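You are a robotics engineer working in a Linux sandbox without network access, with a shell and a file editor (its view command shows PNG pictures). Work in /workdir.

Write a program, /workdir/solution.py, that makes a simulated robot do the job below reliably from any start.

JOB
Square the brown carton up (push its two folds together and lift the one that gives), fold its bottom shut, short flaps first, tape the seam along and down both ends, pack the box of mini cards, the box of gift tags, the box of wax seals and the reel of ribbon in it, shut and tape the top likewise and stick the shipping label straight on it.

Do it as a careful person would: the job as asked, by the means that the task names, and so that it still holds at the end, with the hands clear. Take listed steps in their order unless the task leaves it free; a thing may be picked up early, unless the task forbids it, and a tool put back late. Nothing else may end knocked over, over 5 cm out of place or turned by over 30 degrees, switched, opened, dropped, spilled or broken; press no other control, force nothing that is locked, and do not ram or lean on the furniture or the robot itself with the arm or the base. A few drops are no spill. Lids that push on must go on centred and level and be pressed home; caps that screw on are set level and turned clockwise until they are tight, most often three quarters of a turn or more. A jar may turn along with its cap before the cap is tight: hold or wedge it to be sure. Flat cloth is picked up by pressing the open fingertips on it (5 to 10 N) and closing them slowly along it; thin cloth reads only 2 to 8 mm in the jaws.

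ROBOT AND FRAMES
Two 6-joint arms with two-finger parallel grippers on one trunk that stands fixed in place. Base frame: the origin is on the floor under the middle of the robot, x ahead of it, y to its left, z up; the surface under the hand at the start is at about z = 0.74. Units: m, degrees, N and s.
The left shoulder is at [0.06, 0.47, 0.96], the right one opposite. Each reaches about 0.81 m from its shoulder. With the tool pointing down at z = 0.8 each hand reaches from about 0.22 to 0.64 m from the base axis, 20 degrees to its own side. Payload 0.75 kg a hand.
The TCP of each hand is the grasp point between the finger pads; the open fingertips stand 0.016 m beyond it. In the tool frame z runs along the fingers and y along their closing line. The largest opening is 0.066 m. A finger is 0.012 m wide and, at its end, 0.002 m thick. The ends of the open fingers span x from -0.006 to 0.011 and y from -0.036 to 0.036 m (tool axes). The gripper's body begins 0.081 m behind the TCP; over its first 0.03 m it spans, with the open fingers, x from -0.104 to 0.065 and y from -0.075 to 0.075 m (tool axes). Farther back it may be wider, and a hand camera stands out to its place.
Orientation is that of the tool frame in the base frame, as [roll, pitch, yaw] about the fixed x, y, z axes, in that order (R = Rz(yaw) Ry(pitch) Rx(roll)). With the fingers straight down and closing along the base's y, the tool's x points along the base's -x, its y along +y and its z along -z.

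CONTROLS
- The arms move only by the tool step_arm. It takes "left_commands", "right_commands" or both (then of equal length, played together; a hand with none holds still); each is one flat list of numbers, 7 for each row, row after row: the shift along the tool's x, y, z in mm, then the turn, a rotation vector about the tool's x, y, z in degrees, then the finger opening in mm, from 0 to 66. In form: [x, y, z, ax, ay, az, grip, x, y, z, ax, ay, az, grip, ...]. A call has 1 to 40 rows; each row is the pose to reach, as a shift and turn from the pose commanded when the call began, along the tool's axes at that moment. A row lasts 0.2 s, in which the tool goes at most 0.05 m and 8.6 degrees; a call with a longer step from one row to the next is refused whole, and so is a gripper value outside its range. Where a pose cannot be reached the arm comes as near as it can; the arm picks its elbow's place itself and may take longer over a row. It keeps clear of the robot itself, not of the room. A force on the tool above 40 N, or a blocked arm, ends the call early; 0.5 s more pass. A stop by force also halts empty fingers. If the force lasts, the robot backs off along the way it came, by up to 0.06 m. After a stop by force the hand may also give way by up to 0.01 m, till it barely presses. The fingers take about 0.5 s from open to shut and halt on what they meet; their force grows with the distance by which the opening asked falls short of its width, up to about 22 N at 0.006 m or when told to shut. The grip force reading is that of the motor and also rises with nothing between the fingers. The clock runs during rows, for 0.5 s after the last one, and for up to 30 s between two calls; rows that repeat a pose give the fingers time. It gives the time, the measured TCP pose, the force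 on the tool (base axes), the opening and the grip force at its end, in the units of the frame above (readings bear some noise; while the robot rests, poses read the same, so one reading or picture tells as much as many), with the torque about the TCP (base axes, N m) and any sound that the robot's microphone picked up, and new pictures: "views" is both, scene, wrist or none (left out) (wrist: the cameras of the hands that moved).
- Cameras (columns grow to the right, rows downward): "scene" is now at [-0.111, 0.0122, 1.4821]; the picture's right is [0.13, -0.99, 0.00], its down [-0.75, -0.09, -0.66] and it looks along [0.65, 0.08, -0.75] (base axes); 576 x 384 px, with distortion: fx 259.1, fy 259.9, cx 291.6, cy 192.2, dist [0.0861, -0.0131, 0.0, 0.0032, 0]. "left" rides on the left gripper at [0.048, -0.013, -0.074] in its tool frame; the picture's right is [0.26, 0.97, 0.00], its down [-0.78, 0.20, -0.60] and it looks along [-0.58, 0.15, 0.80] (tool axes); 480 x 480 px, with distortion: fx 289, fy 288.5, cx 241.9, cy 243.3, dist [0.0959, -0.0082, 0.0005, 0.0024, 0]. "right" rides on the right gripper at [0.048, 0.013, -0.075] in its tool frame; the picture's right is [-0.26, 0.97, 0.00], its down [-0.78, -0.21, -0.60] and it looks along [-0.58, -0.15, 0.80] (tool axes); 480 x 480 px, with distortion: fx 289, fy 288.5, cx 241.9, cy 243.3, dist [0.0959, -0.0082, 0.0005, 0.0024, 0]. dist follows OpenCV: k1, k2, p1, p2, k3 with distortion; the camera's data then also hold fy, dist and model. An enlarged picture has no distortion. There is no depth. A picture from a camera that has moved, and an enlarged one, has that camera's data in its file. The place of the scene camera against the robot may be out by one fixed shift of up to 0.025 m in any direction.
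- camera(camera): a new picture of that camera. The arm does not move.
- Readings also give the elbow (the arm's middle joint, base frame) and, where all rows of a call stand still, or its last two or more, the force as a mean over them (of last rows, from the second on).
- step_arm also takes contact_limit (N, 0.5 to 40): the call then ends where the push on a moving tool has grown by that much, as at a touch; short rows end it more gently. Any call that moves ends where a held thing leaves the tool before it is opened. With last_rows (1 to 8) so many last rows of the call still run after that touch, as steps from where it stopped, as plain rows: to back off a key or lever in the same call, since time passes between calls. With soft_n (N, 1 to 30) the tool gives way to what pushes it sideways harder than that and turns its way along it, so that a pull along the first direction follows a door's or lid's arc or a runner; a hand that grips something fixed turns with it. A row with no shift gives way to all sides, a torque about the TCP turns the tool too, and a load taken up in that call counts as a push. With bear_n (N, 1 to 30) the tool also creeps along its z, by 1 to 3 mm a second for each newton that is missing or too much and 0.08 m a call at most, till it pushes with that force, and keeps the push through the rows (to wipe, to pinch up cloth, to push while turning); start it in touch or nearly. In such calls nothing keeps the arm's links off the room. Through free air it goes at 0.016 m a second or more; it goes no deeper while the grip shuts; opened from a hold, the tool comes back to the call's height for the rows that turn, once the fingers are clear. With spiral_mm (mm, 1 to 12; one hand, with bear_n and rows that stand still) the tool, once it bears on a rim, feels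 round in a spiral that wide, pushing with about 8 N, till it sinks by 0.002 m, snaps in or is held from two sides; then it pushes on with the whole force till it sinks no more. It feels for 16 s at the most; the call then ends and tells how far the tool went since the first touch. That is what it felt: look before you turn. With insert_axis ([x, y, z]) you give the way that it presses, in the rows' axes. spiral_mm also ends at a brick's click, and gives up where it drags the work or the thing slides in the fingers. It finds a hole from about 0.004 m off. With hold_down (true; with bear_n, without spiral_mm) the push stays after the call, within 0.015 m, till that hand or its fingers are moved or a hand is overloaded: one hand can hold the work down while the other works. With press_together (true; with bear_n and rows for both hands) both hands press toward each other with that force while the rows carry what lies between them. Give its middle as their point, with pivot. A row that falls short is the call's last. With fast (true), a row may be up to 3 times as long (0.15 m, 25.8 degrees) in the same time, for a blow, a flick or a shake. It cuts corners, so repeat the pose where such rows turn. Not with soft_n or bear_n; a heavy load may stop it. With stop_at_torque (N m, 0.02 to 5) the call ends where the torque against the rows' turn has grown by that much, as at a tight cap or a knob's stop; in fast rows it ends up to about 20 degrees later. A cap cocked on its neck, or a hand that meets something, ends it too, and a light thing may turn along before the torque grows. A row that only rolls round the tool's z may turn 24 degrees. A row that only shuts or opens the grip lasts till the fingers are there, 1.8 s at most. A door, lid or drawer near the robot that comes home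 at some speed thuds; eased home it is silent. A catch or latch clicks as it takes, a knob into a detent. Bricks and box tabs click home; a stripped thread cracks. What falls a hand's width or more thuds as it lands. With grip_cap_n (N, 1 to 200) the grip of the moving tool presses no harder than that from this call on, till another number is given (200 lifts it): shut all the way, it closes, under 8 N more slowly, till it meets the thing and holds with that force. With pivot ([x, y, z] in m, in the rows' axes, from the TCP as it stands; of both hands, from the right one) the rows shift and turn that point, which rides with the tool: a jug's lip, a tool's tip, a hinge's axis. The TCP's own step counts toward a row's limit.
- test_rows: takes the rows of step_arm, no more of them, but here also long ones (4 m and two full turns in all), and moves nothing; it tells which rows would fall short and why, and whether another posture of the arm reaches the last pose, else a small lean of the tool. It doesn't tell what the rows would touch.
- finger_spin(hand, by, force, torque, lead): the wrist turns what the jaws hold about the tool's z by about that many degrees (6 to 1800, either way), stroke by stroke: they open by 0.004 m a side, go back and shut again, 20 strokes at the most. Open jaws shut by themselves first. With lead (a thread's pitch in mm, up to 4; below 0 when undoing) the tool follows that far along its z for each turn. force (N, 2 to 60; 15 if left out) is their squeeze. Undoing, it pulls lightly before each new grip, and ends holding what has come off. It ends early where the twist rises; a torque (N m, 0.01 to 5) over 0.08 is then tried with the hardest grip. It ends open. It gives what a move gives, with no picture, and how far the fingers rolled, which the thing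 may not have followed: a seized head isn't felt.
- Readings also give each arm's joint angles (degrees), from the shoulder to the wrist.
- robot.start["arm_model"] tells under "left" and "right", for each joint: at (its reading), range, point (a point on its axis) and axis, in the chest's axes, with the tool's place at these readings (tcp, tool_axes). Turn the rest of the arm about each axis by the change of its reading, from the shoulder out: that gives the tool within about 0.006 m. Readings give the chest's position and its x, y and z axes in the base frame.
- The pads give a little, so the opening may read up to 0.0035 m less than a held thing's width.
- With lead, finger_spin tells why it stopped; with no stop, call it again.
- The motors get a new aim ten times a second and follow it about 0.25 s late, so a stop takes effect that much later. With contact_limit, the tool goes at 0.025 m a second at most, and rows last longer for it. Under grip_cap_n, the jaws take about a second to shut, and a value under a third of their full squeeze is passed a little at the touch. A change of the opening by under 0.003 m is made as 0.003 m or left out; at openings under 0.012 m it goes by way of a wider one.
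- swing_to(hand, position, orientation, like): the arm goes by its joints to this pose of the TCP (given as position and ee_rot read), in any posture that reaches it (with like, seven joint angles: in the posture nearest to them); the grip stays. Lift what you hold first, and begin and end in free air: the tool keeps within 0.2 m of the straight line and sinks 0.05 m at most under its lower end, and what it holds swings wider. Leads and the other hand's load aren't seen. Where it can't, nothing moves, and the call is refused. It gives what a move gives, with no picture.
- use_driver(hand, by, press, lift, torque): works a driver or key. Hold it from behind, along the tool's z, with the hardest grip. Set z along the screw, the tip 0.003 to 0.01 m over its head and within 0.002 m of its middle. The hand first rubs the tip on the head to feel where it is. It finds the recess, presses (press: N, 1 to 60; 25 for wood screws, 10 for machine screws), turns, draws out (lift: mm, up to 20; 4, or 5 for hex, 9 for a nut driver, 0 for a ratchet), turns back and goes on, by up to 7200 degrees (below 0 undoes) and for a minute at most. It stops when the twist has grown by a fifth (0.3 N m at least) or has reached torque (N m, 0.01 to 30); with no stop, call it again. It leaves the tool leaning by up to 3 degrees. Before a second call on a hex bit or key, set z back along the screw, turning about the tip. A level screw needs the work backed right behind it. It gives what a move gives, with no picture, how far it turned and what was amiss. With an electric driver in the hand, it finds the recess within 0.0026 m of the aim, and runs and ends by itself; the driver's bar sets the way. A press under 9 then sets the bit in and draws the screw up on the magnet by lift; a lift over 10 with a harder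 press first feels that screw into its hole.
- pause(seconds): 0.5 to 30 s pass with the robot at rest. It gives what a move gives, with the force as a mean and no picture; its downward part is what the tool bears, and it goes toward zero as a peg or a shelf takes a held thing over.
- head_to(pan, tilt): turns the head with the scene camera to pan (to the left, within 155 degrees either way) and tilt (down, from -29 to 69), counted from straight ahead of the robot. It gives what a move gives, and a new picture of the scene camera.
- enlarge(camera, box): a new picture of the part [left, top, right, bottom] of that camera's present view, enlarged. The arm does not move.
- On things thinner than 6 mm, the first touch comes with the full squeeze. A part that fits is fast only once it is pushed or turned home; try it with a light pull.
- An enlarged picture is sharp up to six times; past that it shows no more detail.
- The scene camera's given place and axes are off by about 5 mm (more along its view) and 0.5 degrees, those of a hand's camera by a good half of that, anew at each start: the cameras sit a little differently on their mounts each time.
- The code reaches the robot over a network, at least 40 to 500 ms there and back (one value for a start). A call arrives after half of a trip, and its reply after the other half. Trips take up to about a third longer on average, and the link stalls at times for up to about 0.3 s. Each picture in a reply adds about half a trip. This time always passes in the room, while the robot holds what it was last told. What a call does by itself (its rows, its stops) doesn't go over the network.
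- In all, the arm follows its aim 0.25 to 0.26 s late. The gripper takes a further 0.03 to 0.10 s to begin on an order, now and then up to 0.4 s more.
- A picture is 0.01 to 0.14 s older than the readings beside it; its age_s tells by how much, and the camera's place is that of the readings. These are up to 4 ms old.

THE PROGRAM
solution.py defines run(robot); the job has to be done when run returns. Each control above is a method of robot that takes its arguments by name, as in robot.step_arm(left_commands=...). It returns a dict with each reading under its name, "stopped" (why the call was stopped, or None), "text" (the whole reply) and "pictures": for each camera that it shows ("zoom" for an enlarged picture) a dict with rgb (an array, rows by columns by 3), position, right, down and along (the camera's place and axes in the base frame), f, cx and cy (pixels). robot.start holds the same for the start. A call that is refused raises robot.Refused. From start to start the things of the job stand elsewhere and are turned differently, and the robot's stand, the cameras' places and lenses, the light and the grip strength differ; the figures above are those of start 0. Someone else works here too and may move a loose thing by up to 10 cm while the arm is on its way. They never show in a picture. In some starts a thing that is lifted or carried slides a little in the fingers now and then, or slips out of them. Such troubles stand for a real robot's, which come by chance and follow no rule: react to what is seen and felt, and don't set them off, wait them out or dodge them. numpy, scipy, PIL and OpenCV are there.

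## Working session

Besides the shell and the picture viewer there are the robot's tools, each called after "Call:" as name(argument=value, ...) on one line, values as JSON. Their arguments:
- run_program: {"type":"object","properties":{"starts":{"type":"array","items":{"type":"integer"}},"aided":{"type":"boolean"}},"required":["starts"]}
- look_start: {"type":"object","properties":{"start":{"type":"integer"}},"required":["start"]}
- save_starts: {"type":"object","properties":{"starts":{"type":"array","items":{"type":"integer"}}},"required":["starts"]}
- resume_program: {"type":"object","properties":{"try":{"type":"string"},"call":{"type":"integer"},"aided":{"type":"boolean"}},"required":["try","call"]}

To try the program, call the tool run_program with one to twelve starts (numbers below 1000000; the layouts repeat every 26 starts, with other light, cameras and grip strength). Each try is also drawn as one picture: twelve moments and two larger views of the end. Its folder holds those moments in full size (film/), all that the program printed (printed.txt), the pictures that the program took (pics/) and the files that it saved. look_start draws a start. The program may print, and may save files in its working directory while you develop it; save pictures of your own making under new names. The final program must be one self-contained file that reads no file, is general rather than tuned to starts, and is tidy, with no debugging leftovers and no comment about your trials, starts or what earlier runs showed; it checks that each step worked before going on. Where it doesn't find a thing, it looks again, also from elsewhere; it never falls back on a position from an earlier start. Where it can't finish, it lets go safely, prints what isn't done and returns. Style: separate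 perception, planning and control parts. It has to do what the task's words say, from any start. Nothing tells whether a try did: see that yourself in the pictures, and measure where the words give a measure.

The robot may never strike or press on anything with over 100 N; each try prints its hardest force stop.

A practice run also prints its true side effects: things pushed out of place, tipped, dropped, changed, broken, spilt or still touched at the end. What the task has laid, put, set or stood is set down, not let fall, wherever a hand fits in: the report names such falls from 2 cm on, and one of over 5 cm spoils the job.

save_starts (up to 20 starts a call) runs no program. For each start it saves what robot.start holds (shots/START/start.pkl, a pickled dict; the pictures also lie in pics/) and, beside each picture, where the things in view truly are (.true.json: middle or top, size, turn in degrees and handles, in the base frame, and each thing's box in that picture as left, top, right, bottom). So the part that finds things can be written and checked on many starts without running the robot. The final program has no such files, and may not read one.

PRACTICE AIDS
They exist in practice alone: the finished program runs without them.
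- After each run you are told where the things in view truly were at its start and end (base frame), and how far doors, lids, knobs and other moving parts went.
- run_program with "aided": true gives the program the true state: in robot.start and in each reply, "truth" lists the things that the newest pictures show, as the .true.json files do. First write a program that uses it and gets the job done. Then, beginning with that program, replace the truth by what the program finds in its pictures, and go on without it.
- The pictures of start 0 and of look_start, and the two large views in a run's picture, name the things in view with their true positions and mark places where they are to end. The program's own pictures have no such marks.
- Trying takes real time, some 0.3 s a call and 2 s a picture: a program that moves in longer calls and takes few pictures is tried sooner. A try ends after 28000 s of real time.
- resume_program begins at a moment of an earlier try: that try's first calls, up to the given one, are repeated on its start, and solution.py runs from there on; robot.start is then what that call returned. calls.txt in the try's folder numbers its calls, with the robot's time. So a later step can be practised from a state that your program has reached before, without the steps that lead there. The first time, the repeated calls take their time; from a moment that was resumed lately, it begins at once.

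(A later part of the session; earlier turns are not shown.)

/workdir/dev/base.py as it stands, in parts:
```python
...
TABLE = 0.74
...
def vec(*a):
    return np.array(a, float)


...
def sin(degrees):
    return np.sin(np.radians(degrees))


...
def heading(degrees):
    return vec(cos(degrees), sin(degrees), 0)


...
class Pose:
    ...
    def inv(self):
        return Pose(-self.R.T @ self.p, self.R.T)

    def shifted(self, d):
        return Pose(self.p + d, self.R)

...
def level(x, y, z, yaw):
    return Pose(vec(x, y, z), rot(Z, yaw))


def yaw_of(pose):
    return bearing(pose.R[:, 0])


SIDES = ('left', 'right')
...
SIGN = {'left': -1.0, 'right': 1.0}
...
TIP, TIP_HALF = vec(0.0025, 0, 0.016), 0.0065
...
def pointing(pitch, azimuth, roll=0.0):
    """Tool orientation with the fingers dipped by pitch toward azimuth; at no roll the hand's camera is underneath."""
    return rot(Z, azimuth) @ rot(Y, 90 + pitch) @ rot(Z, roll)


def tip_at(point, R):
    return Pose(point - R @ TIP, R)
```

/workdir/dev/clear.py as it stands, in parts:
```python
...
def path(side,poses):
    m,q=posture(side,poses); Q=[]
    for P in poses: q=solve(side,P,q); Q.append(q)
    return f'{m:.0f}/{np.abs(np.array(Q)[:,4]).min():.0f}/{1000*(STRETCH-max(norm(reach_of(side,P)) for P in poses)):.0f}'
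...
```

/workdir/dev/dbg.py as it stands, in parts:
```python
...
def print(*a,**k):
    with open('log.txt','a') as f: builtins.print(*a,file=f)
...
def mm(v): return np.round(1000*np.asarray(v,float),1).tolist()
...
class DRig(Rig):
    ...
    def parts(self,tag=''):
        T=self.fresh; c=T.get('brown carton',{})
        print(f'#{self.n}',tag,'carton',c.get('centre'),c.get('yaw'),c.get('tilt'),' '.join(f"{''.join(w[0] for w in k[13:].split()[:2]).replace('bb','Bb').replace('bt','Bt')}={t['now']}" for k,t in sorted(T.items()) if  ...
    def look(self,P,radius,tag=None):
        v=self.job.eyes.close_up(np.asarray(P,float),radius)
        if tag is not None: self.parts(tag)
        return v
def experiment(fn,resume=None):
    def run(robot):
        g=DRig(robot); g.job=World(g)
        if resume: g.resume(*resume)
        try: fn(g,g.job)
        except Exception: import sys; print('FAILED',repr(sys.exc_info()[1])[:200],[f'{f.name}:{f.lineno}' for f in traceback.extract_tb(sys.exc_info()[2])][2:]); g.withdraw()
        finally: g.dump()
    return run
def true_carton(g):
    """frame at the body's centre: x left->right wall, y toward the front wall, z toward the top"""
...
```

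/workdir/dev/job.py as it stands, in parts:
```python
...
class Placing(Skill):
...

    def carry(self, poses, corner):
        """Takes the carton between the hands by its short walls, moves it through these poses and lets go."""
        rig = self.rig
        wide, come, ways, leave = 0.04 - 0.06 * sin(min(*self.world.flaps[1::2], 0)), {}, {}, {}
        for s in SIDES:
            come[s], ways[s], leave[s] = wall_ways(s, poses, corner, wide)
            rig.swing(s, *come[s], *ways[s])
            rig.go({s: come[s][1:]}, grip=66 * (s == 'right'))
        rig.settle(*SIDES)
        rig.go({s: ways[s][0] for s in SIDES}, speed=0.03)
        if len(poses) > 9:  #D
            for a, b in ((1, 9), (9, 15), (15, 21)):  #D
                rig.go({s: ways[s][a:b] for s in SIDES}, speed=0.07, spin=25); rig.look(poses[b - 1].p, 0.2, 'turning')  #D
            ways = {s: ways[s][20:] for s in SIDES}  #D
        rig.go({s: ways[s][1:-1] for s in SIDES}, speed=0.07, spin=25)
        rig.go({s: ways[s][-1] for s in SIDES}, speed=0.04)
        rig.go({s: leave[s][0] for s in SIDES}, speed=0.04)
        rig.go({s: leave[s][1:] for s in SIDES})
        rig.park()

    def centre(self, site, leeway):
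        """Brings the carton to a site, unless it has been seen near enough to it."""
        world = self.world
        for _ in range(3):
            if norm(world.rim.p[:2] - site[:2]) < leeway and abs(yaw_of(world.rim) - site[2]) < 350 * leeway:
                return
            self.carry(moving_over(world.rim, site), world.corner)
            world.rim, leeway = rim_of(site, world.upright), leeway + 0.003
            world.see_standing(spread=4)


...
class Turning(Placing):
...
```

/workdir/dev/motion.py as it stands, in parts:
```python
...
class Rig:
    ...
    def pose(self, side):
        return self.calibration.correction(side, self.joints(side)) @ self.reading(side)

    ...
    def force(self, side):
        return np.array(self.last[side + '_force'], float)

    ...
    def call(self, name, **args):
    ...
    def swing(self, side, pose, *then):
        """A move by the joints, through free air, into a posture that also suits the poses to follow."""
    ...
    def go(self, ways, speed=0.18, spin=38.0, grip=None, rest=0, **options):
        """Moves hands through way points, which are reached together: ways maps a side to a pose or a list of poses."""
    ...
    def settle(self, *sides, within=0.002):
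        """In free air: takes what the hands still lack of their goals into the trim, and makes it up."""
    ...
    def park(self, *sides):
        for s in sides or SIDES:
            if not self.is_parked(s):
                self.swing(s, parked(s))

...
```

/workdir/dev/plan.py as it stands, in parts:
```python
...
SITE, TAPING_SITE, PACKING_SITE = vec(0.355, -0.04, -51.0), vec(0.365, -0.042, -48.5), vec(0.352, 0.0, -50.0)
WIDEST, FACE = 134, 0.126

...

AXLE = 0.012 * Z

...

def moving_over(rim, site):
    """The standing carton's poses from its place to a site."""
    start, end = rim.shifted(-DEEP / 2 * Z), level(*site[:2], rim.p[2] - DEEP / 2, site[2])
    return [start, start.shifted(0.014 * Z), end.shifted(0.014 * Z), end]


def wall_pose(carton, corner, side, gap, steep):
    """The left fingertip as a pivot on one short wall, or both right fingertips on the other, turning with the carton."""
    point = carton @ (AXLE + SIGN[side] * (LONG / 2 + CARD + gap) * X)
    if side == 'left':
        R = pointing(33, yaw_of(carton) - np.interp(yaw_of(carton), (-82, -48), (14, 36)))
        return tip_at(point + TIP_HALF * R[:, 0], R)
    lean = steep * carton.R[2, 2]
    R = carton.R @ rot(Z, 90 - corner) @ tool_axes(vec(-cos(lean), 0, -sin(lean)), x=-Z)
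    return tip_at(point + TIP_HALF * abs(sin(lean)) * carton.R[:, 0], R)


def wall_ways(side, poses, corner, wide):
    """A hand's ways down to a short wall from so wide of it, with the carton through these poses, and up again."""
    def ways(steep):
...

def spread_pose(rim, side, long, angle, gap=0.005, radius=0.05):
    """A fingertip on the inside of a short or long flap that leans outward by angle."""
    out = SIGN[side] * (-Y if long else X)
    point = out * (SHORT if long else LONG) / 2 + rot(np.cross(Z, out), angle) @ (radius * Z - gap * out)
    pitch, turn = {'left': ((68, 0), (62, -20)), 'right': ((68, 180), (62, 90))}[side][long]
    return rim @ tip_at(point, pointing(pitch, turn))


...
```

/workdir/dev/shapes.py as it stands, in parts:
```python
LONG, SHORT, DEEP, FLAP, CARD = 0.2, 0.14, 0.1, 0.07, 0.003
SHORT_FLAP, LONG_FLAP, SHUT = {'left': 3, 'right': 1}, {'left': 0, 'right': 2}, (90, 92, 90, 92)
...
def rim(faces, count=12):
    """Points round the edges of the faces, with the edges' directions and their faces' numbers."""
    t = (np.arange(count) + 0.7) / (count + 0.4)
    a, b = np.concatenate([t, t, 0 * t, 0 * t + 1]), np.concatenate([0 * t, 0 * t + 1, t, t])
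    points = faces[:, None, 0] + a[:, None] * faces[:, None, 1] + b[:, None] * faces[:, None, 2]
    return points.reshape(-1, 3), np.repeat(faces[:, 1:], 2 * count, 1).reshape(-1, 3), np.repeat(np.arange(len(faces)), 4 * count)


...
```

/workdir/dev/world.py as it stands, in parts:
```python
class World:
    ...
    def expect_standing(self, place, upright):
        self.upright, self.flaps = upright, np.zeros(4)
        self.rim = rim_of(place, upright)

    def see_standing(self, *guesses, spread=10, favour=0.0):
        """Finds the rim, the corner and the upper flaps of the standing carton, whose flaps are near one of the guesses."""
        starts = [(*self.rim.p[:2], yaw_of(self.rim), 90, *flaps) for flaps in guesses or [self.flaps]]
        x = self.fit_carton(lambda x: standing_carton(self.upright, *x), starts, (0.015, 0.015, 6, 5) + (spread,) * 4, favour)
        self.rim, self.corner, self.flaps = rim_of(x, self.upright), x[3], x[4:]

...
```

```bash
cd /workdir; cat dev/shapes.py; grep -n "^def \|^class " dev/find.py dev/base.py dev/camera.py; sed -n '/^def slack/,/^$/p;/^def posture/,/^$/p' dev/base.py; sed -n '/^def search_faces/,/^$/p;/^def find_good/,/^def /p' dev/find.py
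```

```text
LONG, SHORT, DEEP, FLAP, CARD = 0.2, 0.14, 0.1, 0.07, 0.003
SHORT_FLAP, LONG_FLAP, SHUT = {'left': 3, 'right': 1}, {'left': 0, 'right': 2}, (90, 92, 90, 92)


class Carton:
    """The carton: x runs along the long walls, y to the front wall, z to the top. Flap angles count inward."""

    def __init__(self, pose, corner=90.0, bottom=(0, 0, 0, 0), top=(0, 0, 0, 0)):
        self.pose, self.corner, self.bottom, self.top = pose, corner, np.array(bottom, float), np.array(top, float)

    def faces(self):
        """The outer faces of the four walls, bottom flaps and top flaps, each as a corner and two edges."""
        across = heading(-self.corner)
        faces = np.zeros((3, 4, 3, 3))
        walls = ((X, -SHORT / 2 * across, LONG), (across, LONG / 2 * X, SHORT),
                 (-X, SHORT / 2 * across, LONG), (-across, -LONG / 2 * X, SHORT))
        for i, (along, middle, length) in enumerate(walls):
            out = np.cross(Z, along)
            hinge, width, flap = (DEEP / 2, 0.198, 0.0705) if length == LONG else (DEEP / 2 - CARD, 0.134, 0.072)
            faces[0, i] = middle + CARD * out - (length / 2 + 0.002) * along - hinge * Z, (length + 0.004) * along, 2 * hinge * Z
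            for k, (end, fold) in enumerate(((-Z, self.bottom[i]), (Z, self.top[i]))):
                c, s = np.cos(np.radians(fold)), np.sin(np.radians(fold))
                root = middle + CARD * (c * out + max(s, 0) * end) + hinge * end
                faces[k + 1, i] = root - width / 2 * along, width * along, flap * (c * end - s * out)
        faces = faces.reshape(12, 3, 3) @ self.pose.R.T
        faces[:, 0] += self.pose.p
        return faces


def cast(faces, origin, rays):
    """For each ray the nearest face that it meets (-1 for none) and its distance."""
    corner, u, v = faces.transpose(1, 0, 2)
    normal = np.cross(u, v)
    duals = np.linalg.inv(np.stack([u, v, normal], -1))
    far = ((corner - origin) * normal).sum(1) / (rays @ normal.T + 1e-15)
    a, b = (((origin - corner) * d).sum(1) + far * (rays @ d.T) for d in (duals[:, 0], duals[:, 1]))
    far = np.where((far > 0) & (a >= 0) & (a <= 1) & (b >= 0) & (b <= 1), far, 9.0)
    nearest = far.min(1)
    return np.where(nearest < 9, far.argmin(1), -1), nearest


def rim(faces, count=12):
    """Points round the edges of the faces, with the edges' directions and their faces' numbers."""
    t = (np.arange(count) + 0.7) / (count + 0.4)
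    a, b = np.concatenate([t, t, 0 * t, 0 * t + 1]), np.concatenate([0 * t, 0 * t + 1, t, t])
    points = faces[:, None, 0] + a[:, None] * faces[:, None, 1] + b[:, None] * faces[:, None, 2]
    return points.reshape(-1, 3), np.repeat(faces[:, 1:], 2 * count, 1).reshape(-1, 3), np.repeat(np.arange(len(faces)), 4 * count)


def match_edges(view, faces, reach):
    """Looks across each visible edge of the card for the edge in the picture, up to reach (m) away."""
    points, ways, owner = rim(faces)
    px, scale = view.project(points), view.scale(points)
    tangent = view.project(points + 0.01 * ways) - px
    tangent /= np.linalg.norm(tangent, axis=1, keepdims=True) + 1e-9
    normal = tangent[:, ::-1] * [1, -1]
    distance = np.linalg.norm(points - view.pose.p, axis=1)
    sides = [cast(faces, view.pose.p, view.rays(px + s * 0.003 * scale[:, None] * normal)) for s in (-1, 1)]
    (face_a, _), (face_b, _) = sides
    open_view = cast(faces, view.pose.p, (points - view.pose.p) / distance[:, None])[1] > distance - 0.004
    planes = np.cross(faces[:, 1], faces[:, 2])
    planes /= np.linalg.norm(planes, axis=1, keepdims=True)
    outline = (face_a < 0) != (face_b < 0)
    bend = (face_a >= 0) & (face_b >= 0) & ((np.abs((planes[face_a] * planes[face_b]).sum(1)) < 0.85)
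                                            | (np.abs(sides[0][1] - sides[1][1]) > 0.03) & (face_a != face_b))
    inside = (px > 3).all(1) & (px < np.array(view.light.shape[::-1]) - 4).all(1)
    use = np.flatnonzero(open_view & inside & (outline | bend) & ((face_a == owner) | (face_b == owner)))
    normal = np.where((face_a < 0)[:, None], -normal, normal)[use]
    step = np.maximum(0.5, reach * scale[use] / 14)
    offsets = np.arange(-17, 18) * step[:, None]
    grid = px[use, None, None] + offsets[..., None, None] * normal[:, None, None] \
        + np.arange(-2, 3)[:, None] * (0.0012 * scale[use, None] * tangent[use])[:, None, None]
    strip = view.sample(view.colours, grid).mean(2)
    card, light = card_like(strip), np.nan_to_num(strip[..., 0], nan=-3)
    before, after = (lambda a: (a[:, :-6] + a[:, 1:-5] + a[:, 2:-4]) / 3), (lambda a: (a[:, 4:-2] + a[:, 5:-1] + a[:, 6:]) / 3)
    outer = (before(card) - after(card)) * ramp(light[:, 6:], -1.1, -0.8)
    inner = np.tanh(np.abs(before(light) - after(light)) / 0.25) * np.minimum(before(card), after(card))
    score = np.where(outline[use, None], outer, inner) * (1 - 0.3 * np.linspace(-1, 1, 29) ** 2)
    near = np.abs(np.arange(29) - score.argmax(1)[:, None]) <= 3
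    peak = near * np.maximum(score - 0.6 * score.max(1, keepdims=True), 0) + 1e-9 * near
    found = (peak * offsets[:, 3:-3]).sum(1) / peak.sum(1)
    weight = ramp(score.max(1), 0.12, 0.5) * np.where(outline[use], 1.0, 0.6)
    return use, normal, px[use] + found[:, None] * normal, weight, scale[use]


def fit_faces(views, build, start, spread, reaches=(0.03, 0.02, 0.012, 0.007, 0.004)):
    """Varies the numbers of build until its faces lie on the card's edges. Returns them and the share of edge that fits."""
    start, spread = np.array(start, float), np.array(spread, float)
    x = start.copy()
    for reach in reaches:
        matches = [match_edges(view, build(x), reach) for view in views]

        def misses(x):
            points = rim(build(x))[0]
            return np.concatenate([((view.project(points[use]) - px) * normal).sum(1) / scale
                                   for view, (use, normal, px, _, scale) in zip(views, matches)])

        weight = np.concatenate([m[3] for m in matches])
        slopes = np.column_stack([(misses(x + 0.01 * s) - misses(x - 0.01 * s)) / 0.02 for s in np.diag(spread)])
        miss, move = misses(x), np.zeros(len(x))
        for width in np.geomspace(reach, reach / 5, 6):
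            w = weight / (1 + ((miss + slopes @ move) / width) ** 2) ** 2 / 0.004 ** 2
            move = np.linalg.solve(slopes.T @ (w[:, None] * slopes) + np.eye(len(x)), (start - x) / spread - slopes.T @ (w * miss))
        x = x + move * spread
    fits = (weight > 0.2) & (np.abs(misses(x)) < 0.0025)
    return x, fits.sum() / max(len(fits), 1)


dev/find.py:11:def ground_map(view, z, step, middle=(0.52, 0.0), half=(0.34, 0.66)):
dev/find.py:18:def bare_table(view):
dev/find.py:26:def oblong(length, width):
dev/find.py:30:def disc(radius):
dev/find.py:34:def best_match(grid, likeness, shape, ring, turns):
dev/find.py:52:def find_shape(view, z, likeness, shape, ring, turns, near=None):
dev/find.py:61:def find_good(view, name, floor=TABLE, near=None):
dev/find.py:70:def find_label(view, near=None):
dev/find.py:77:def find_stuck_label(view, rim):
dev/find.py:82:def tape_leg(view, rim):
dev/find.py:90:def find_gun(view, near=None):
dev/find.py:107:def grip_on_gun(angle, along=-0.085, up=-0.005):
dev/find.py:112:def fit_held_gun(view, hand):
dev/find.py:136:def flat_carton(x, y, yaw):
dev/find.py:142:def find_flat(view):
dev/find.py:150:def fit_flat(view, place):
dev/find.py:166:def sight_flat(view, place):
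dev/find.py:184:class Calibration:
dev/find.py:218:def lying_carton(x, y, yaw, corner):
dev/find.py:225:def search_faces(view, build, start):
dev/find.py:242:def rim_of(place, upright):
dev/find.py:247:def standing_carton(upright, x, y, yaw, corner, *flaps):
dev/base.py:14:class Trouble(Exception):
dev/base.py:18:class Refusal(Trouble):
dev/base.py:22:class Stopped(Trouble):
dev/base.py:26:class Slipped(Stopped):
dev/base.py:30:class Flaw(Trouble):
dev/base.py:34:def vec(*a):
dev/base.py:38:def unit(v):
dev/base.py:43:def rot(axis, degrees):
dev/base.py:47:def rotvec(R):
dev/base.py:51:def from_rotvec(v):
dev/base.py:55:def cos(degrees):
dev/base.py:59:def sin(degrees):
dev/base.py:63:def norm(v):
dev/base.py:67:def ramp(x, low, high):
dev/base.py:71:def wrap(a, period=360.0):
dev/base.py:75:def heading(degrees):
dev/base.py:79:def bearing(v):
dev/base.py:83:def tool_axes(z, x=None, y=None):
dev/base.py:93:class Pose:
dev/base.py:121:def nudge(x):
dev/base.py:126:def level(x, y, z, yaw):
dev/base.py:130:def yaw_of(pose):
dev/base.py:142:def chain(side, q):
dev/base.py:153:def reach_of(side, pose):
dev/base.py:158:def solve(side, pose, like=None):
dev/base.py:173:def posture(side, poses):
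dev/base.py:188:def slack(side, *poses):
dev/base.py:192:def pointing(pitch, azimuth, roll=0.0):
dev/base.py:197:def tip_at(point, R):
dev/camera.py:1:class View:
dev/camera.py:58:def card_like(colours):
dev/camera.py:64:def table_like(colours):
dev/camera.py:69:def hue_like(colours, hue, strength):
def posture(side, poses):
    """The better of the wrist's two ways through these poses: its slack and the first joint angles.

def slack(side, *poses):
    return posture(side, poses)[0]

def find_good(view, name, floor=TABLE, near=None):
    """The score and the pose of the middle of a good's top."""
    size, border, hue, strength = GOODS[name]
    if name == REEL:
        return find_shape(view, floor + size[2], lambda c: hue_like(c, hue, strength), disc(size[0] / 2 - border), border, [0], near)
    return find_shape(view, floor + size[2], lambda c: -hue_like(c, hue, strength), oblong(*(size[:2] - 2 * border)), border,
                      np.arange(-90, 90, 6.0), near)


def find_label(view, near=None):
def search_faces(view, build, start):
    """The start with the x, y and yaw nearby at which the faces of build cover most of what looks like card."""
    card = card_like(view.colours) - 0.5
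    card[int(view.project(vec(0.25, 0, TABLE))[1]):] = 0
```

```bash
cd /workdir; cat dev/clear.py; for r in 089 090; do for d in runs/${r}_start*; do echo "$d $(grep -E '^#[0-9]+ hand ' $d/log.txt | sed -E 's/.* ([0-9.]+) (\[[^]]*\]) .*/\2/' | tr '\n' ' ') | $(grep -E '^gun ' $d/log.txt | awk '{print $3 $4}' | uniq | tr '\n' ' ')"; done; done
```

```text
exec(open('/workdir/dev/tools.py').read())
def box_pts(P,half,step=0.006):
    ax=[np.linspace(-h,h,max(2,int(np.ceil(2*h/step))+1)) for h in half]
    G=np.stack(np.meshgrid(*ax,indexing='ij'),-1).reshape(-1,3)
    return P@G[(np.abs(np.abs(G)-half)<1e-9).any(1)]
def hand_boxes(side):
    sy=-0.013 if side=='left' else 0.013
    return dict(rail=(Pose(vec(0.004,0,-0.092)),vec(0.026,0.075,0.011)),
      plate=(Pose(vec(-0.004,0,-0.095)),vec(0.033,0.045,0.012)),
      motor=(Pose(vec(-0.006,0,-0.15)),vec(0.03,0.028,0.05)),
      d405=(Pose(vec(-0.0874,0,-0.115),rot(Y,25)),vec(0.021,0.021,0.0115)),
      mount=(Pose(vec(-0.055,0,-0.13)),vec(0.025,0.012,0.008)),
      cube=(Pose(vec(0.052,sy,-0.08),rot(Y,-36)),vec(0.009,0.009,0.009)))
def finger_pts(op):
    out=[]
    for z in np.arange(0.016,-0.081,-0.005):
        t=(0.016-z)/0.097; x0,x1=-0.004-0.024*t,0.009+0.01*t; th=0.002+0.024*t
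        for s in (1,-1):
            out+=[(x,s*(op/2+y),z) for x in np.linspace(x0,x1,4) for y in (0,th)]
    return np.array(out)
_H={}
def hand_pts(side,op):
    k=(side,round(op,3))
    if k not in _H:
        d={n:box_pts(*b) for n,b in hand_boxes(side).items()}; f=finger_pts(op)
        d['tip']=f[f[:,2]>-0.012]; d['finger']=f[f[:,2]<=-0.012]; _H[k]=d
    return _H[k]

NAMES=[k+w for k in ('wall','bot','top') for w in ('F','R','B','L')]
def face_dist(faces,pts):
    c,u,v=faces.transpose(1,0,2); n=np.cross(u,v); n/=norm(n)[:,None]
    d=pts[:,None]-c; a=np.clip((d*u).sum(-1)/(u*u).sum(-1),0,1); b=np.clip((d*v).sum(-1)/(v*v).sum(-1),0,1)
    return norm(d-a[...,None]*u-b[...,None]*v).min(0)
def gap(side,T,op,faces,skip=('tip',),ignore=()):
    o=[(round(1000*d),n,NAMES[i]) for n,p in hand_pts(side,op/1000).items() if n not in skip for i,d in enumerate(face_dist(faces,T@p)) if (n,NAMES[i]) not in ignore]
    return min(o)
def allpts(side,T,op): return T@np.vstack(list(hand_pts(side,op/1000).values()))
def deck(side,T,op,x=0.2,z=0.835):
    P=allpts(side,T,op); return round(1000*np.hypot(np.maximum(P[:,0]-x,0),np.maximum(P[:,2]-z,0)).min())
def floor(side,T,op,skip=('tip','finger')):
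    return round(1000*(min((T@p)[:,2].min() for n,p in hand_pts(side,op/1000).items() if n not in skip)-TABLE))
def path(side,poses):
    m,q=posture(side,poses); Q=[]
    for P in poses: q=solve(side,P,q); Q.append(q)
    return f'{m:.0f}/{np.abs(np.array(Q)[:,4]).min():.0f}/{1000*(STRETCH-max(norm(reach_of(side,P)) for P in poses)):.0f}'
def hands(TL,TR,opl=0,opr=0):
    from scipy.spatial import cKDTree
    return round(1000*cKDTree(allpts('left',TL,opl)).query(allpts('right',TR,opr))[0].min())
runs/089_start36  | [0.5679,-0.312] [0.5679,-0.3121] 
runs/089_start37 [0.6, -2.1, 0.0] [-1.4, -0.8, 0.0]  | [0.4108,-0.4625] [0.4108,-0.4624] 
runs/089_start38 [4.6, -4.1, 0.0] [1.9, -3.4, 0.0] [0.6, -3.4, 0.0] [-0.8, -5.4, 0.0]  | [0.4728,-0.4164] [0.4662,-0.4253] 
runs/089_start39 [-2.8, -2.7, 0.0] [-1.4, -2.8, 0.0]  | [0.4797,-0.4015] 
runs/089_start40 [-3.4, 0.6, 0.0] [-30.8, 51.3, 0.0]  | [0.5708,-0.4646] 
runs/089_start41  | [0.4724,-0.3631] [0.4725,-0.3628] 
runs/089_start42  | [0.4829,-0.4085] [0.4828,-0.4085] 
runs/089_start43 [0.6, -1.4, 0.0] [-0.8, -0.8, 0.0] [1.3, -2.8, 0.0] [1.3, -2.1, 0.0] [-0.1, -2.1, 0.0] [0.6, -2.1, 0.0]  | [0.4505,-0.4252] [0.4446,-0.4312] [0.7825,-0.6156] [0.7891,-0.5302] [0.8184,-0.5322] 
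runs/089_start44 [0.6, -2.1, 0.0]  | [0.4886,-0.4319] [0.4879,-0.4314] 
runs/089_start45 [-1.4, -2.1, 0.0] [-1.4, -6.1, 0.0] [-2.8, -6.7, 0.0] [-6.8, -7.4, 0.0] [-4.8, -6.1, 0.0]  | [0.4853,-0.4496] 
runs/090_start46 [-2.1, -1.4, 0.0]  | [0.4726,-0.3498] [0.4727,-0.3498] 
runs/090_start47 [-1.4, -3.4, 0.0] [-2.1, -1.4, 0.0] [-2.8, -2.1, 0.0] [-0.8, -3.4, 0.0] [-1.4, -3.4, 0.0] [-0.8, -6.1, 0.0]  | [0.4352,-0.4945] [0.4359,-0.4949] [0.4369,-0.5029] 
runs/090_start48 [48.6, -18.1, 0.0]  | [0.4355,-0.2932] 
runs/090_start49 [-0.1, 1.2, 0.0]  | [0.4254,-0.3674] 
runs/090_start50 [-2.8, -4.1, 0.0]  | [0.433,-0.4799] [0.433,-0.48] 
runs/090_start51 [1.2, -2.1, 0.0]  | [0.5038,-0.434] 
runs/090_start52 [-0.8, 1.9, 0.0] [-2.8, -1.4, 0.0]  | [0.4682,-0.4724] 
runs/090_start53 [-0.7, -1.4, 0.0] [-0.8, -2.8, 0.0]  | [0.4337,-0.5047] 
runs/090_start54 [-1.4, -1.4, 0.0]  | [0.4637,-0.3231] [0.4635,-0.3234] [0.4637,-0.3231] 
runs/090_start55 [-0.8, -2.1, 0.0] [-1.4, -1.4, 0.0] [-2.8, -0.8, 0.0]  | [0.5136,-0.5175] 
```

```bash
cd /workdir; sed -n '1,90p;218,251p' dev/find.py; sed -n '140,200p' dev/base.py
```

```text
GOODS = {  # size, inset of the top's coloured border, hue, least colour strength
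    'box of mini cards': (vec(0.095, 0.056, 0.034), 0.0078, 27, 0.16),
    'box of gift tags': (vec(0.085, 0.046, 0.028), 0.0065, -54, 0.12),
    'box of wax seals': (vec(0.060, 0.050, 0.030), 0.0060, 178, 0.16),
    'reel of ribbon': (vec(0.054, 0.054, 0.028), 0.0035, -36, 0.55)}
REEL = 'reel of ribbon'
ROLL, HANDLE, ROLLER = vec(0.036, 0.0075, 0), vec(-0.089, -0.019, 0), vec(0.1415, -0.0505, 0)
GUN_HEIGHT, FEEDER_TOP = TABLE + 0.029, TABLE + 0.075


def ground_map(view, z, step, middle=(0.52, 0.0), half=(0.34, 0.66)):
    """The view as a map of the plane at height z: its points and their colours."""
    xs, ys = (m + np.arange(-h, h, step) for m, h in zip(middle, half))
    grid = np.stack(np.meshgrid(xs, ys, [z], indexing='ij'), -1)[:, :, 0]
    return grid, view.sample(view.colours, view.project(grid))


def bare_table(view):
    """A function that tells how far points lie inside the bare part of the table's top."""
    grid, colours = ground_map(view, TABLE, 0.004)
    _, labels, stats, _ = cv2.connectedComponentsWithStats(np.uint8(table_like(colours) > 0.3), connectivity=4)
    inside = 0.004 * cv2.distanceTransform(np.uint8(labels == 1 + stats[1:, cv2.CC_STAT_AREA].argmax()), cv2.DIST_L2, 3)
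    return lambda points: map_coordinates(inside, ((points - grid[0, 0])[:, :2] / 0.004).T, order=1)


def oblong(length, width):
    return lambda x, y: np.maximum(np.abs(x) - length / 2, np.abs(y) - width / 2)


def disc(radius):
    return lambda x, y: np.hypot(x, y) - radius


def best_match(grid, likeness, shape, ring, turns):
    """Where on a map a shape stands out most from the ring round it: the score and the pose."""
    step = grid[1, 0, 0] - grid[0, 0, 0]
    n = int(np.hypot(1 - shape(1.0, 0.0) + ring, 1 - shape(0.0, 1.0) + ring) / step) + 1
    x, y = np.mgrid[-n:n + 1, -n:n + 1] * step
    found = []
    for turn in turns:
        out = shape(x * cos(turn) + y * sin(turn), y * cos(turn) - x * sin(turn))
        inside = ramp(out, step / 2, -step / 2)
        around = (1 - inside) * ramp(out, ring + step / 2, ring - step / 2)
        inside = inside * (out > -1.5 * ring)
        score = cv2.filter2D(likeness.astype(np.float32), -1, inside / inside.sum() - around / around.sum(),
                             borderType=cv2.BORDER_REPLICATE)
        at = np.unravel_index(score.argmax(), score.shape)
        found.append((score[at], level(*grid[at], turn)))
    return max(found, key=lambda f: f[0])


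def find_shape(view, z, likeness, shape, ring, turns, near=None):
    """A coarse search of the table, or of the place near, and a fine one."""
    area = {} if near is None else dict(middle=near[:2], half=(0.17, 0.17))
    grid, colours = ground_map(view, z, 0.002, **area)
    _, pose = best_match(grid, likeness(colours), shape, ring, turns)
    grid, colours = ground_map(view, z, 0.0007, pose.p[:2], (0.075, 0.075))
    return best_match(grid, likeness(colours), shape, ring, yaw_of(pose) + np.arange(-4, 4.1, 1.0) if len(turns) > 1 else turns)


def find_good(view, name, floor=TABLE, near=None):
    """The score and the pose of the middle of a good's top."""
    size, border, hue, strength = GOODS[name]
    if name == REEL:
        return find_shape(view, floor + size[2], lambda c: hue_like(c, hue, strength), disc(size[0] / 2 - border), border, [0], near)
    return find_shape(view, floor + size[2], lambda c: -hue_like(c, hue, strength), oblong(*(size[:2] - 2 * border)), border,
                      np.arange(-90, 90, 6.0), near)


def find_label(view, near=None):
    """The score and the pose of the white label on its dark feeder, with x pointing from its free end to the other."""
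    return max((find_shape(view, FEEDER_TOP, lambda c: ramp(np.nan_to_num(c[..., 0], nan=grey), grey - 0.15, grey + 0.15),
                           oblong(0.1, 0.06), 0.016 if near is None else 0.004, np.arange(-50, 51, 5.0), near)
                for grey in (-0.4, -0.7, -1.0)), key=lambda f: f[0])


def find_stuck_label(view, rim):
    """The score and the pose of the label on top of the shut carton."""
    return find_shape(view, rim.p[2] + CARD, lambda c: -card_like(c), oblong(0.1, 0.06), 0.004, yaw_of(rim) + np.arange(-24, 25, 4.0), rim.p)


def tape_leg(view, rim):
    """How far the tape, which is of a warmer colour than the card, runs down the far wall."""
    down, across = np.mgrid[0.008:0.09:0.002, -0.058:0.059:0.002]
    warm = view.sample(view.warm, view.project(rim @ np.dstack([0 * down + LONG / 2 + CARD, across, -down])))
    taped = (warm > np.nanpercentile(warm, 30) + 0.25).sum(1) >= 14
    return 0.006 + 0.002 * np.argmin(np.append(taped, False))


def find_gun(view, near=None):
def lying_carton(x, y, yaw, corner):
    """The opened carton lying on its front wall, whose middle is at x, y."""
    way = heading(yaw)
    middle = vec(x, y, TABLE + CARD) + SHORT / 2 * (cos(corner) * way + sin(corner) * Z)
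    return Carton(Pose(middle, np.column_stack([way, -Z, np.cross(Z, way)])), corner)


def search_faces(view, build, start):
    """The start with the x, y and yaw nearby at which the faces of build cover most of what looks like card."""
    card = card_like(view.colours) - 0.5
    card[int(view.project(vec(0.25, 0, TABLE))[1]):] = 0

    def cover(x):
        faces, mask = build(x), np.zeros(card.shape, np.uint8)
        for corners in view.project(faces[:, :1] + np.array([(0, 0), (1, 0), (1, 1), (0, 1)]) @ faces[:, 1:]):
            cv2.fillConvexPoly(mask, np.int32(corners.round()), 1)
        return card[mask > 0].sum()

    x = np.array(start, float)
    for shift, turn, count in ((0.13, 45, 11), (0.02, 10, 5)):
        x = max((x + np.r_[step, np.zeros(len(x) - 3)] for step in itertools.product(*[np.linspace(-d, d, count) for d in (shift, shift, turn)])), key=cover)
    return x


def rim_of(place, upright):
    """The frame of the upper rim of the carton, which stands on its shut bottom or else upside down on its open flaps."""
    return level(place[0], place[1], TABLE + DEEP + (CARD if upright else 0.0705), place[2])


def standing_carton(upright, x, y, yaw, corner, *flaps):
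    """The standing carton, with the angles of its upper four flaps."""
    return Carton(rim_of((x, y, yaw), upright).shifted(-DEEP / 2 * Z), corner, [90 * upright] * 4, flaps)




def chain(side, q):
    """The elbow, the wrist and the tool's pose for joint angles q (the six that move)."""
    s = SIGN[side]
    R1 = rot(Z, s * q[0])
    elbow = SHOULDER[side] + R1 @ rot(Y, q[1] + UPPER_BEND) @ (UPPER * Z)
    R3 = R1 @ rot(Y, q[1] + q[2])
    wrist = elbow + R3 @ (FORE * Z)
    R6 = R3 @ rot(Z, s * q[3]) @ rot(Y, q[4]) @ rot(Z, s * q[5])
    return elbow, wrist, Pose(wrist + HAND * R6[:, 2], R6)


def reach_of(side, pose):
    """From the shoulder to the wrist."""
    return pose.p - HAND * pose.R[:, 2] - SHOULDER[side]


def solve(side, pose, like=None):
    """Joint angles for a tool pose, with the wrist bent the way that is nearest to like."""
    s, w = SIGN[side], reach_of(side, pose)
    d = np.clip(norm(w), 0.05, STRETCH)
    lean = np.degrees(np.arctan2(np.hypot(w[0], w[1]), w[2]) - np.arccos((UPPER ** 2 + d * d - FORE ** 2) / (2 * UPPER * d)))
    bend = 180 - np.degrees(np.arccos((UPPER ** 2 + FORE ** 2 - d * d) / (2 * UPPER * FORE)))
    q0, q1, q2 = s * bearing(w), lean - UPPER_BEND, bend + UPPER_BEND
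    M = (rot(Z, s * q0) @ rot(Y, q1 + q2)).T @ pose.R
    q3, q5 = s * bearing(M[:2, 2]), s * bearing(vec(-M[2, 0], M[2, 1]))
    q4 = np.degrees(np.arccos(np.clip(M[2, 2], -1, 1)))
    if like is not None and abs(wrap(q3 - like[3])) > 90:
        q3, q4, q5 = wrap(q3 + 180), -q4, wrap(q5 + 180)
    return vec(q0, q1, q2, q3, q4, q5)


def posture(side, poses):
    """The better of the wrist's two ways through these poses: its slack and the first joint angles.

    Slack is degrees to the nearest joint limit, or as many half millimetres to full stretch."""
    ways = []
    for q in (np.zeros(6), vec(0, 0, 0, 180, 0, 0)):
        path = []
        for pose in poses:
            q = solve(side, pose, q)
            path.append(path[-1] + wrap(q - path[-1]) if path else q)
        ways.append((np.minimum(path - LIMITS[:, 0], LIMITS[:, 1] - path).min(0), path[0]))
    margins, q = max(ways, key=lambda way: min(way[0][3:].min(), 40) - 0.01 * abs(way[1][3]))
    return min(margins.min(), min(2000 * (STRETCH - norm(reach_of(side, pose))) for pose in poses)), q


def slack(side, *poses):
    return posture(side, poses)[0]


def pointing(pitch, azimuth, roll=0.0):
    """Tool orientation with the fingers dipped by pitch toward azimuth; at no roll the hand's camera is underneath."""
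    return rot(Z, azimuth) @ rot(Y, 90 + pitch) @ rot(Z, roll)


def tip_at(point, R):
    return Pose(point - R @ TIP, R)
```

```bash
cd /workdir; cp -r dev old/dev_090; python3 - <<'E'
import sys; sys.path.insert(0,'dev'); from ed import *
s=open(P).read()
a=s.index('AXLE = 0.012 * Z'); b=s.index('def spread_pose')
s=s[:a]+'''def moving_over(rim, site):
    """The way of an axle through the standing carton's short walls, from its place to a site."""
    start, end = rim.shifted(-0.045 * Z), level(*site[:2], rim.p[2] - 0.045, site[2])
    return [start, start.shifted(0.008 * Z), end.shifted(0.008 * Z), end]


def wall_pose(axle, side, gap):
    """The shut fingertips as a pivot on a short wall."""
    aslant = np.interp(yaw_of(axle), (-82, -48), (14, {'left': 36, 'right': 28}[side]))
    R = pointing(33, yaw_of(axle) + 90 + 90 * SIGN[side] - aslant)
    return tip_at(axle @ (SIGN[side] * (LONG / 2 + CARD + gap) * X) + TIP_HALF * R[:, 0], R)


def wall_way(axle, side, wide):
    """A hand's way down to a short wall from so wide of it."""
    return [wall_pose(axle, side, gap).shifted(up * Z) for gap, up in ((wide, 0.12), (wide - 0.01, 0.04), (0.016, 0))]


'''+s[b:]
s=s.replace("WIDEST, FACE = 134, 0.126","TURNING_SITE = vec(0.375, -0.01, -82.0)\nWIDEST, FACE = 134, 0.126")
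open(P,'w').write(s)
s=open(J).read()
a=s.index('    def carry(self, poses, corner):'); b=s.index('    def centre(self')
s=s[:a]+'''    def clasp(self, axle, *then):
        """Takes the carton between the shut fingertips of both hands, by its short walls."""
        rig = self.rig
        ways = {s: wall_way(axle, s, 0.04 - 0.06 * sin(min(*self.world.flaps[1::2], 0))) for s in SIDES}
        for s in SIDES:
            rig.swing(s, *ways[s], *(wall_pose(pose, s, 0) for pose in then))
            rig.go({s: ways[s][1:]}, grip=0)
        rig.settle(*SIDES)
        self.carry(axle, speed=0.03)

    def carry(self, *axles, speed=0.06):
        self.rig.go({s: [wall_pose(axle, s, -0.012) for axle in axles] for s in SIDES}, speed=speed, spin=25)

    def unclasp(self, axle):
        ways = {s: wall_way(axle, s, 0.04 - 0.06 * sin(min(*self.world.flaps[1::2], 0)))[::-1] for s in SIDES}
        self.rig.go({s: ways[s][0] for s in SIDES}, speed=0.04)
        self.rig.go({s: ways[s][1:] for s in SIDES})
        self.rig.park()

'''+s[b:]
s=s.replace('''            self.carry(moving_over(world.rim, site), world.corner)
''','''            way = moving_over(world.rim, site)
            self.clasp(*way)
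            self.carry(*way[1:])
            self.unclasp(way[-1])
''')
open(J,'w').write(s)
E
cat > exp/t1.py <<'E'
def rollnote(g,tag,P):
    g.look(P,0.2)
    try:
        C,w=true_carton(g); lat=np.cross(Z,heading(yaw_of(C)))
        print(f'#{g.n} t={g.last["t"]:.1f}',tag,'centre',mm(C.p),'yaw',round(yaw_of(C),1),'roll',round(np.degrees(np.arctan2(C.R[:,2]@lat,C.R[2,2])),1),'dip',round(np.degrees(np.arcsin(C.R[2,0])),1),
          'tips',*[mm(C.inv()@(g.pose(s)@(TIP-TIP_HALF*X))) for s in SIDES],'F',*[g.force(s).round().tolist() for s in SIDES])
    except Exception as e: g.parts(tag)
def main(g,J):
    T=Turning(J); J.see_standing(SHUT,spread=3)
    T.centre(TURNING_SITE,0.01)
    for k,(lat,squeeze) in enumerate(((0.012,1),(0.012,1),(0.007,1),(0.007,1))):
        h=0.0885 if not J.upright else 0.043
        A=level(*J.rim.p[:2],TABLE+h,yaw_of(J.rim))@Pose(-lat*Y)
        end=level(*TURNING_SITE[:2],TABLE+(0.085 if not J.upright else 0.13),TURNING_SITE[2])@Pose(lat*Y)
        T.clasp(A,end); rollnote(g,'clasped',A.p)
        top=0.145 if not J.upright else 0.175
        for hh in (h+0.02,top):
            T.carry(level(*A.p[:2],TABLE+hh,yaw_of(A)),speed=0.04); rollnote(g,'up %.3f'%hh,A.p)
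        rollnote(g,'then',A.p); rollnote(g,'then',A.p); g.call('pause',seconds=3); rollnote(g,'3s',A.p); rollnote(g,'then',A.p)
        T.carry((end@Pose(-0.05*Y)).shifted((TABLE+top-0.01-end.p[2])*Z),end,speed=0.04); rollnote(g,'down',A.p)
        T.unclasp(end); rollnote(g,'free',A.p)
        J.expect_standing(TURNING_SITE,not J.upright); J.flaps=np.zeros(4) if J.upright else np.array(SHUT,float)
        J.see_standing(spread=4)
run=experiment(main,('090_start46',265))
E
dev/mk.sh exp/t1.py 2>&1 | tail -15; cat dev/mk.sh
```

```text
#!/bin/bash
# usage: mk.sh experiment.py
cd /workdir; cat dev/base.py dev/camera.py dev/shapes.py dev/find.py dev/plan.py dev/motion.py dev/eyes.py dev/world.py dev/job.py dev/dbg.py "$@" > solution.py; python3 -m py_compile solution.py; python3 -m pyflakes solution.py 2>/dev/null | grep undefined
exit 0
```

Call:
resume_program(try="090_start46", call=265, aided=true)

```text
start 46: the program ran to its end; ended at 565 s after 54 calls; force stops 0; side effects: none; picture: runs/091_start46/film.png
truly, at the start (base frame, m): box of mini cards middle [0.401, 0.218, 0.757], turned -89.0 degrees; brown carton inside top [0.347, -0.015, 0.813], turned -103.0 degrees; box of gift tags middle [0.34, 0.316, 0.754], turned 3.0 degrees; box of wax seals middle [0.491, 0.308, 0.755], turned -117.0 degrees; reel of ribbon middle [0.549, 0.165, 0.754], turned -145.0 degrees; shipping label middle [0.712, -0.267, 0.815], turned -77.0 degrees; brown carton back wall middle [0.358, -0.162, 0.75], turned to 178.0 degrees (shut 90.0, open 0.0); brown carton left wall middle [0.397, 0.004, 0.747], turned to 2.0 degrees (shut 90.0, open 0.0); brown carton back bottom flap middle [0.275, -0.142, 0.75], turned to 0.0 degrees (shut 90.0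, open 0.0); brown carton front bottom flap middle [0.307, -0.006, 0.741], turned to 0.0 degrees (shut 90.0, open 0.0); brown carton left bottom flap middle [0.318, 0.023, 0.747], turned to 0.0 degrees (shut 90.0, open 0.0); pack of tissue paper middle [0.535, 0.45, 0.748], turned 2.0 degrees; brown carton back top flap middle [0.441, -0.181, 0.75], turned to 0.0 degrees (shut 90.0, open 0.0); brown carton front top flap middle [0.474, -0.045, 0.741], turned to 0.0 degrees (shut 90.0, open 0.0); brown carton left top flap middle [0.477, -0.015, 0.747], turned to 0.0 degrees (shut 90.0, open 0.0); blue tape gun middle [0.475, -0.349, 0.769], turned 27.0 degrees
truly, at the end (base frame, m): brown carton middle [0.289, -0.025, 0.86], turned -78.0 degrees; box of mini cards middle [0.29, 0.434, 0.757], turned -90.0 degrees; brown carton inside top [0.359, -0.01, 0.905], turned -78.0 degrees; box of gift tags middle [0.34, 0.316, 0.754], turned 3.0 degrees; box of wax seals middle [0.491, 0.308, 0.755], turned -117.0 degrees; reel of ribbon middle [0.549, 0.165, 0.754], turned -145.0 degrees; shipping label middle [0.712, -0.267, 0.815], turned -77.0 degrees; brown carton right wall middle [0.38, -0.113, 0.86], turned to 87.2 degrees (shut 90.0, open 0.0); blue tape gun middle [0.464, -0.36, 0.769], turned 28.0 degrees; brown carton right bottom flap middle [0.375, -0.078, 0.907], turned to 90.0 degrees (shut 90.0, open 0.0); brown carton left wall middle [0.339, 0.086, 0.86], turned to 87.2 degrees (shut 90.0, open 0.0); brown carton left bottom flap middle [0.344, 0.051, 0.907], turned to 90.0 degrees (shut 90.0, open 0.0)
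truly, parts that move: brown carton back wall turns from 90 (shut) to 0 (open) degrees: 178 at the start, 45 to 178 on the way, 92.8 at the end; brown carton left wall turns from 90 (shut) to 0 (open) degrees: 2 at the start, 2 to 135 on the way, 87.2 at the end; brown carton back bottom flap turns from 90 (shut) to 0 (open) degrees: 0 at the start, -9 to 90.4 on the way, 90.2 at the end; brown carton front bottom flap turns from 90 (shut) to 0 (open) degrees: 0 at the start, 0 to 90.4 on the way, 90.2 at the end; brown carton left bottom flap turns from 90 (shut) to 0 (open) degrees: 0 at the start, 0 to 161.1 on the way, 90 at the end; brown carton back top flap turns from 90 (shut) to 0 (open) degrees: 0 at the start, -1.2 to 2.2 on the way, 0.6 at the end; brown carton front top flap turns from 90 (shut) to 0 (open) degrees: 0 at the start, -0.4 to 3.2 on the way, -0.1 at the end; brown carton left top flap turns from 90 (shut) to 0 (open) degrees: 0 at the start, 0 to 0 on the way, -0 at the end
```

```bash
cd /workdir; cut -c1-250 runs/091_start46/log.txt
```

```text
#266 standing [0.3571, -0.0409] [-47.0, 92.8, 90.1, 92.0, 89.9, 92.0] 0.68  TRUE 0.3555 -0.0397 -47.0 87.3 fb=90.2 rb=90.4
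#279 standing [0.3624, -0.0137] [-78.4, 92.7, 90.1, 92.0, 89.9, 92.1] 0.65  TRUE 0.3603 -0.0119 -76.7 87.2 fb=90.2 lb=90.1 rb=90.2
#292 standing [0.3632, -0.0131] [-78.6, 92.7, 90.1, 92.0, 90.0, 92.2] 0.64  TRUE 0.3614 -0.0113 -77.0 87.2 lb=90.0 rb=90.0
#300 t=538.8 clasped centre [362.0, -15.4, 860.0] yaw -75.5 roll 180.0 dip 0.0 tips [-101.3, 1.7, 38.4] [102.3, 8.6, 33.9] F [-12.0, 21.0, 5.0] [-7.0, -20.0, 7.0]
#302 t=540.3 up 0.108 centre [363.6, -15.8, 860.0] yaw -74.3 roll 180.0 dip 0.0 tips [-101.4, 1.2, 21.7] [102.4, 10.1, 16.4] F [2.0, 12.0, -10.0] [3.0, -15.0, -10.0]
#304 t=542.7 up 0.145 centre [364.6, -15.8, 860.0] yaw -74.3 roll 180.0 dip 0.0 tips [-101.7, 1.5, -15.8] [102.0, 12.0, -21.2] F [0.0, 13.0, -8.0] [1.0, -15.0, -8.0]
#305 t=542.7 then centre [364.6, -15.8, 860.0] yaw -74.3 roll 180.0 dip 0.0 tips [-101.7, 1.5, -15.8] [102.0, 12.0, -21.2] F [0.0, 13.0, -8.0] [1.0, -15.0, -8.0]
#306 t=542.7 then centre [364.6, -15.8, 860.0] yaw -74.3 roll 180.0 dip 0.0 tips [-101.7, 1.5, -15.8] [102.0, 12.0, -21.2] F [0.0, 13.0, -8.0] [1.0, -15.0, -8.0]
#308 t=547.1 3s centre [364.6, -16.8, 860.0] yaw -74.3 roll 180.0 dip 0.0 tips [-102.4, 0.6, -17.0] [101.6, 9.9, -23.0] F [2.0, 13.0, -7.0] [6.0, -13.0, -8.0]
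#309 t=547.1 then centre [364.6, -16.8, 860.0] yaw -74.3 roll 180.0 dip 0.0 tips [-102.4, 0.6, -17.0] [101.6, 9.9, -23.0] F [2.0, 13.0, -7.0] [6.0, -13.0, -8.0]
#311 t=550.7 down centre [359.5, -14.4, 860.0] yaw -77.9 roll 180.0 dip 0.0 tips [-99.1, -38.4, 43.0] [104.4, -28.6, 38.7] F [-14.0, 17.0, 5.0] [-10.0, -17.0, 6.0]
#316 t=561.8 free centre [359.5, -13.4, 860.0] yaw -77.9 roll 180.0 dip 0.0 tips [-444.4, 10.9, -225.9] [374.6, 187.7, -221.1] F [6.0, -1.0, 4.0] [2.0, 2.0, -8.0]
#317 standing [0.3588, -0.0116] [-78.7, 91.3, 0.6, -1.1, 0.5, 0.0] 0.39  TRUE 0.3595 -0.0134 -77.9 87.2 fb=90.2 lb=90.0 rb=90.0
#319 standing [0.3585, -0.0116] [-78.7, 91.3, 0.2, -1.2, 0.4, 0.0] 0.4 [0.39, 0.4] TRUE 0.3596 -0.0135 -78.0 87.2 lb=90.0 rb=90.0
FAILED Trouble('the carton is not as it should be') ['see_standing:1285', 'fit_carton:1269']
wall 145 s, sim 563.6 calls 319
```

```bash
cd /workdir; python3 dev/mm.py 2 1.3 91:46 300 304 311 316
```

```text
/workdir/runs/091_start46 4 (1496, 998)
```

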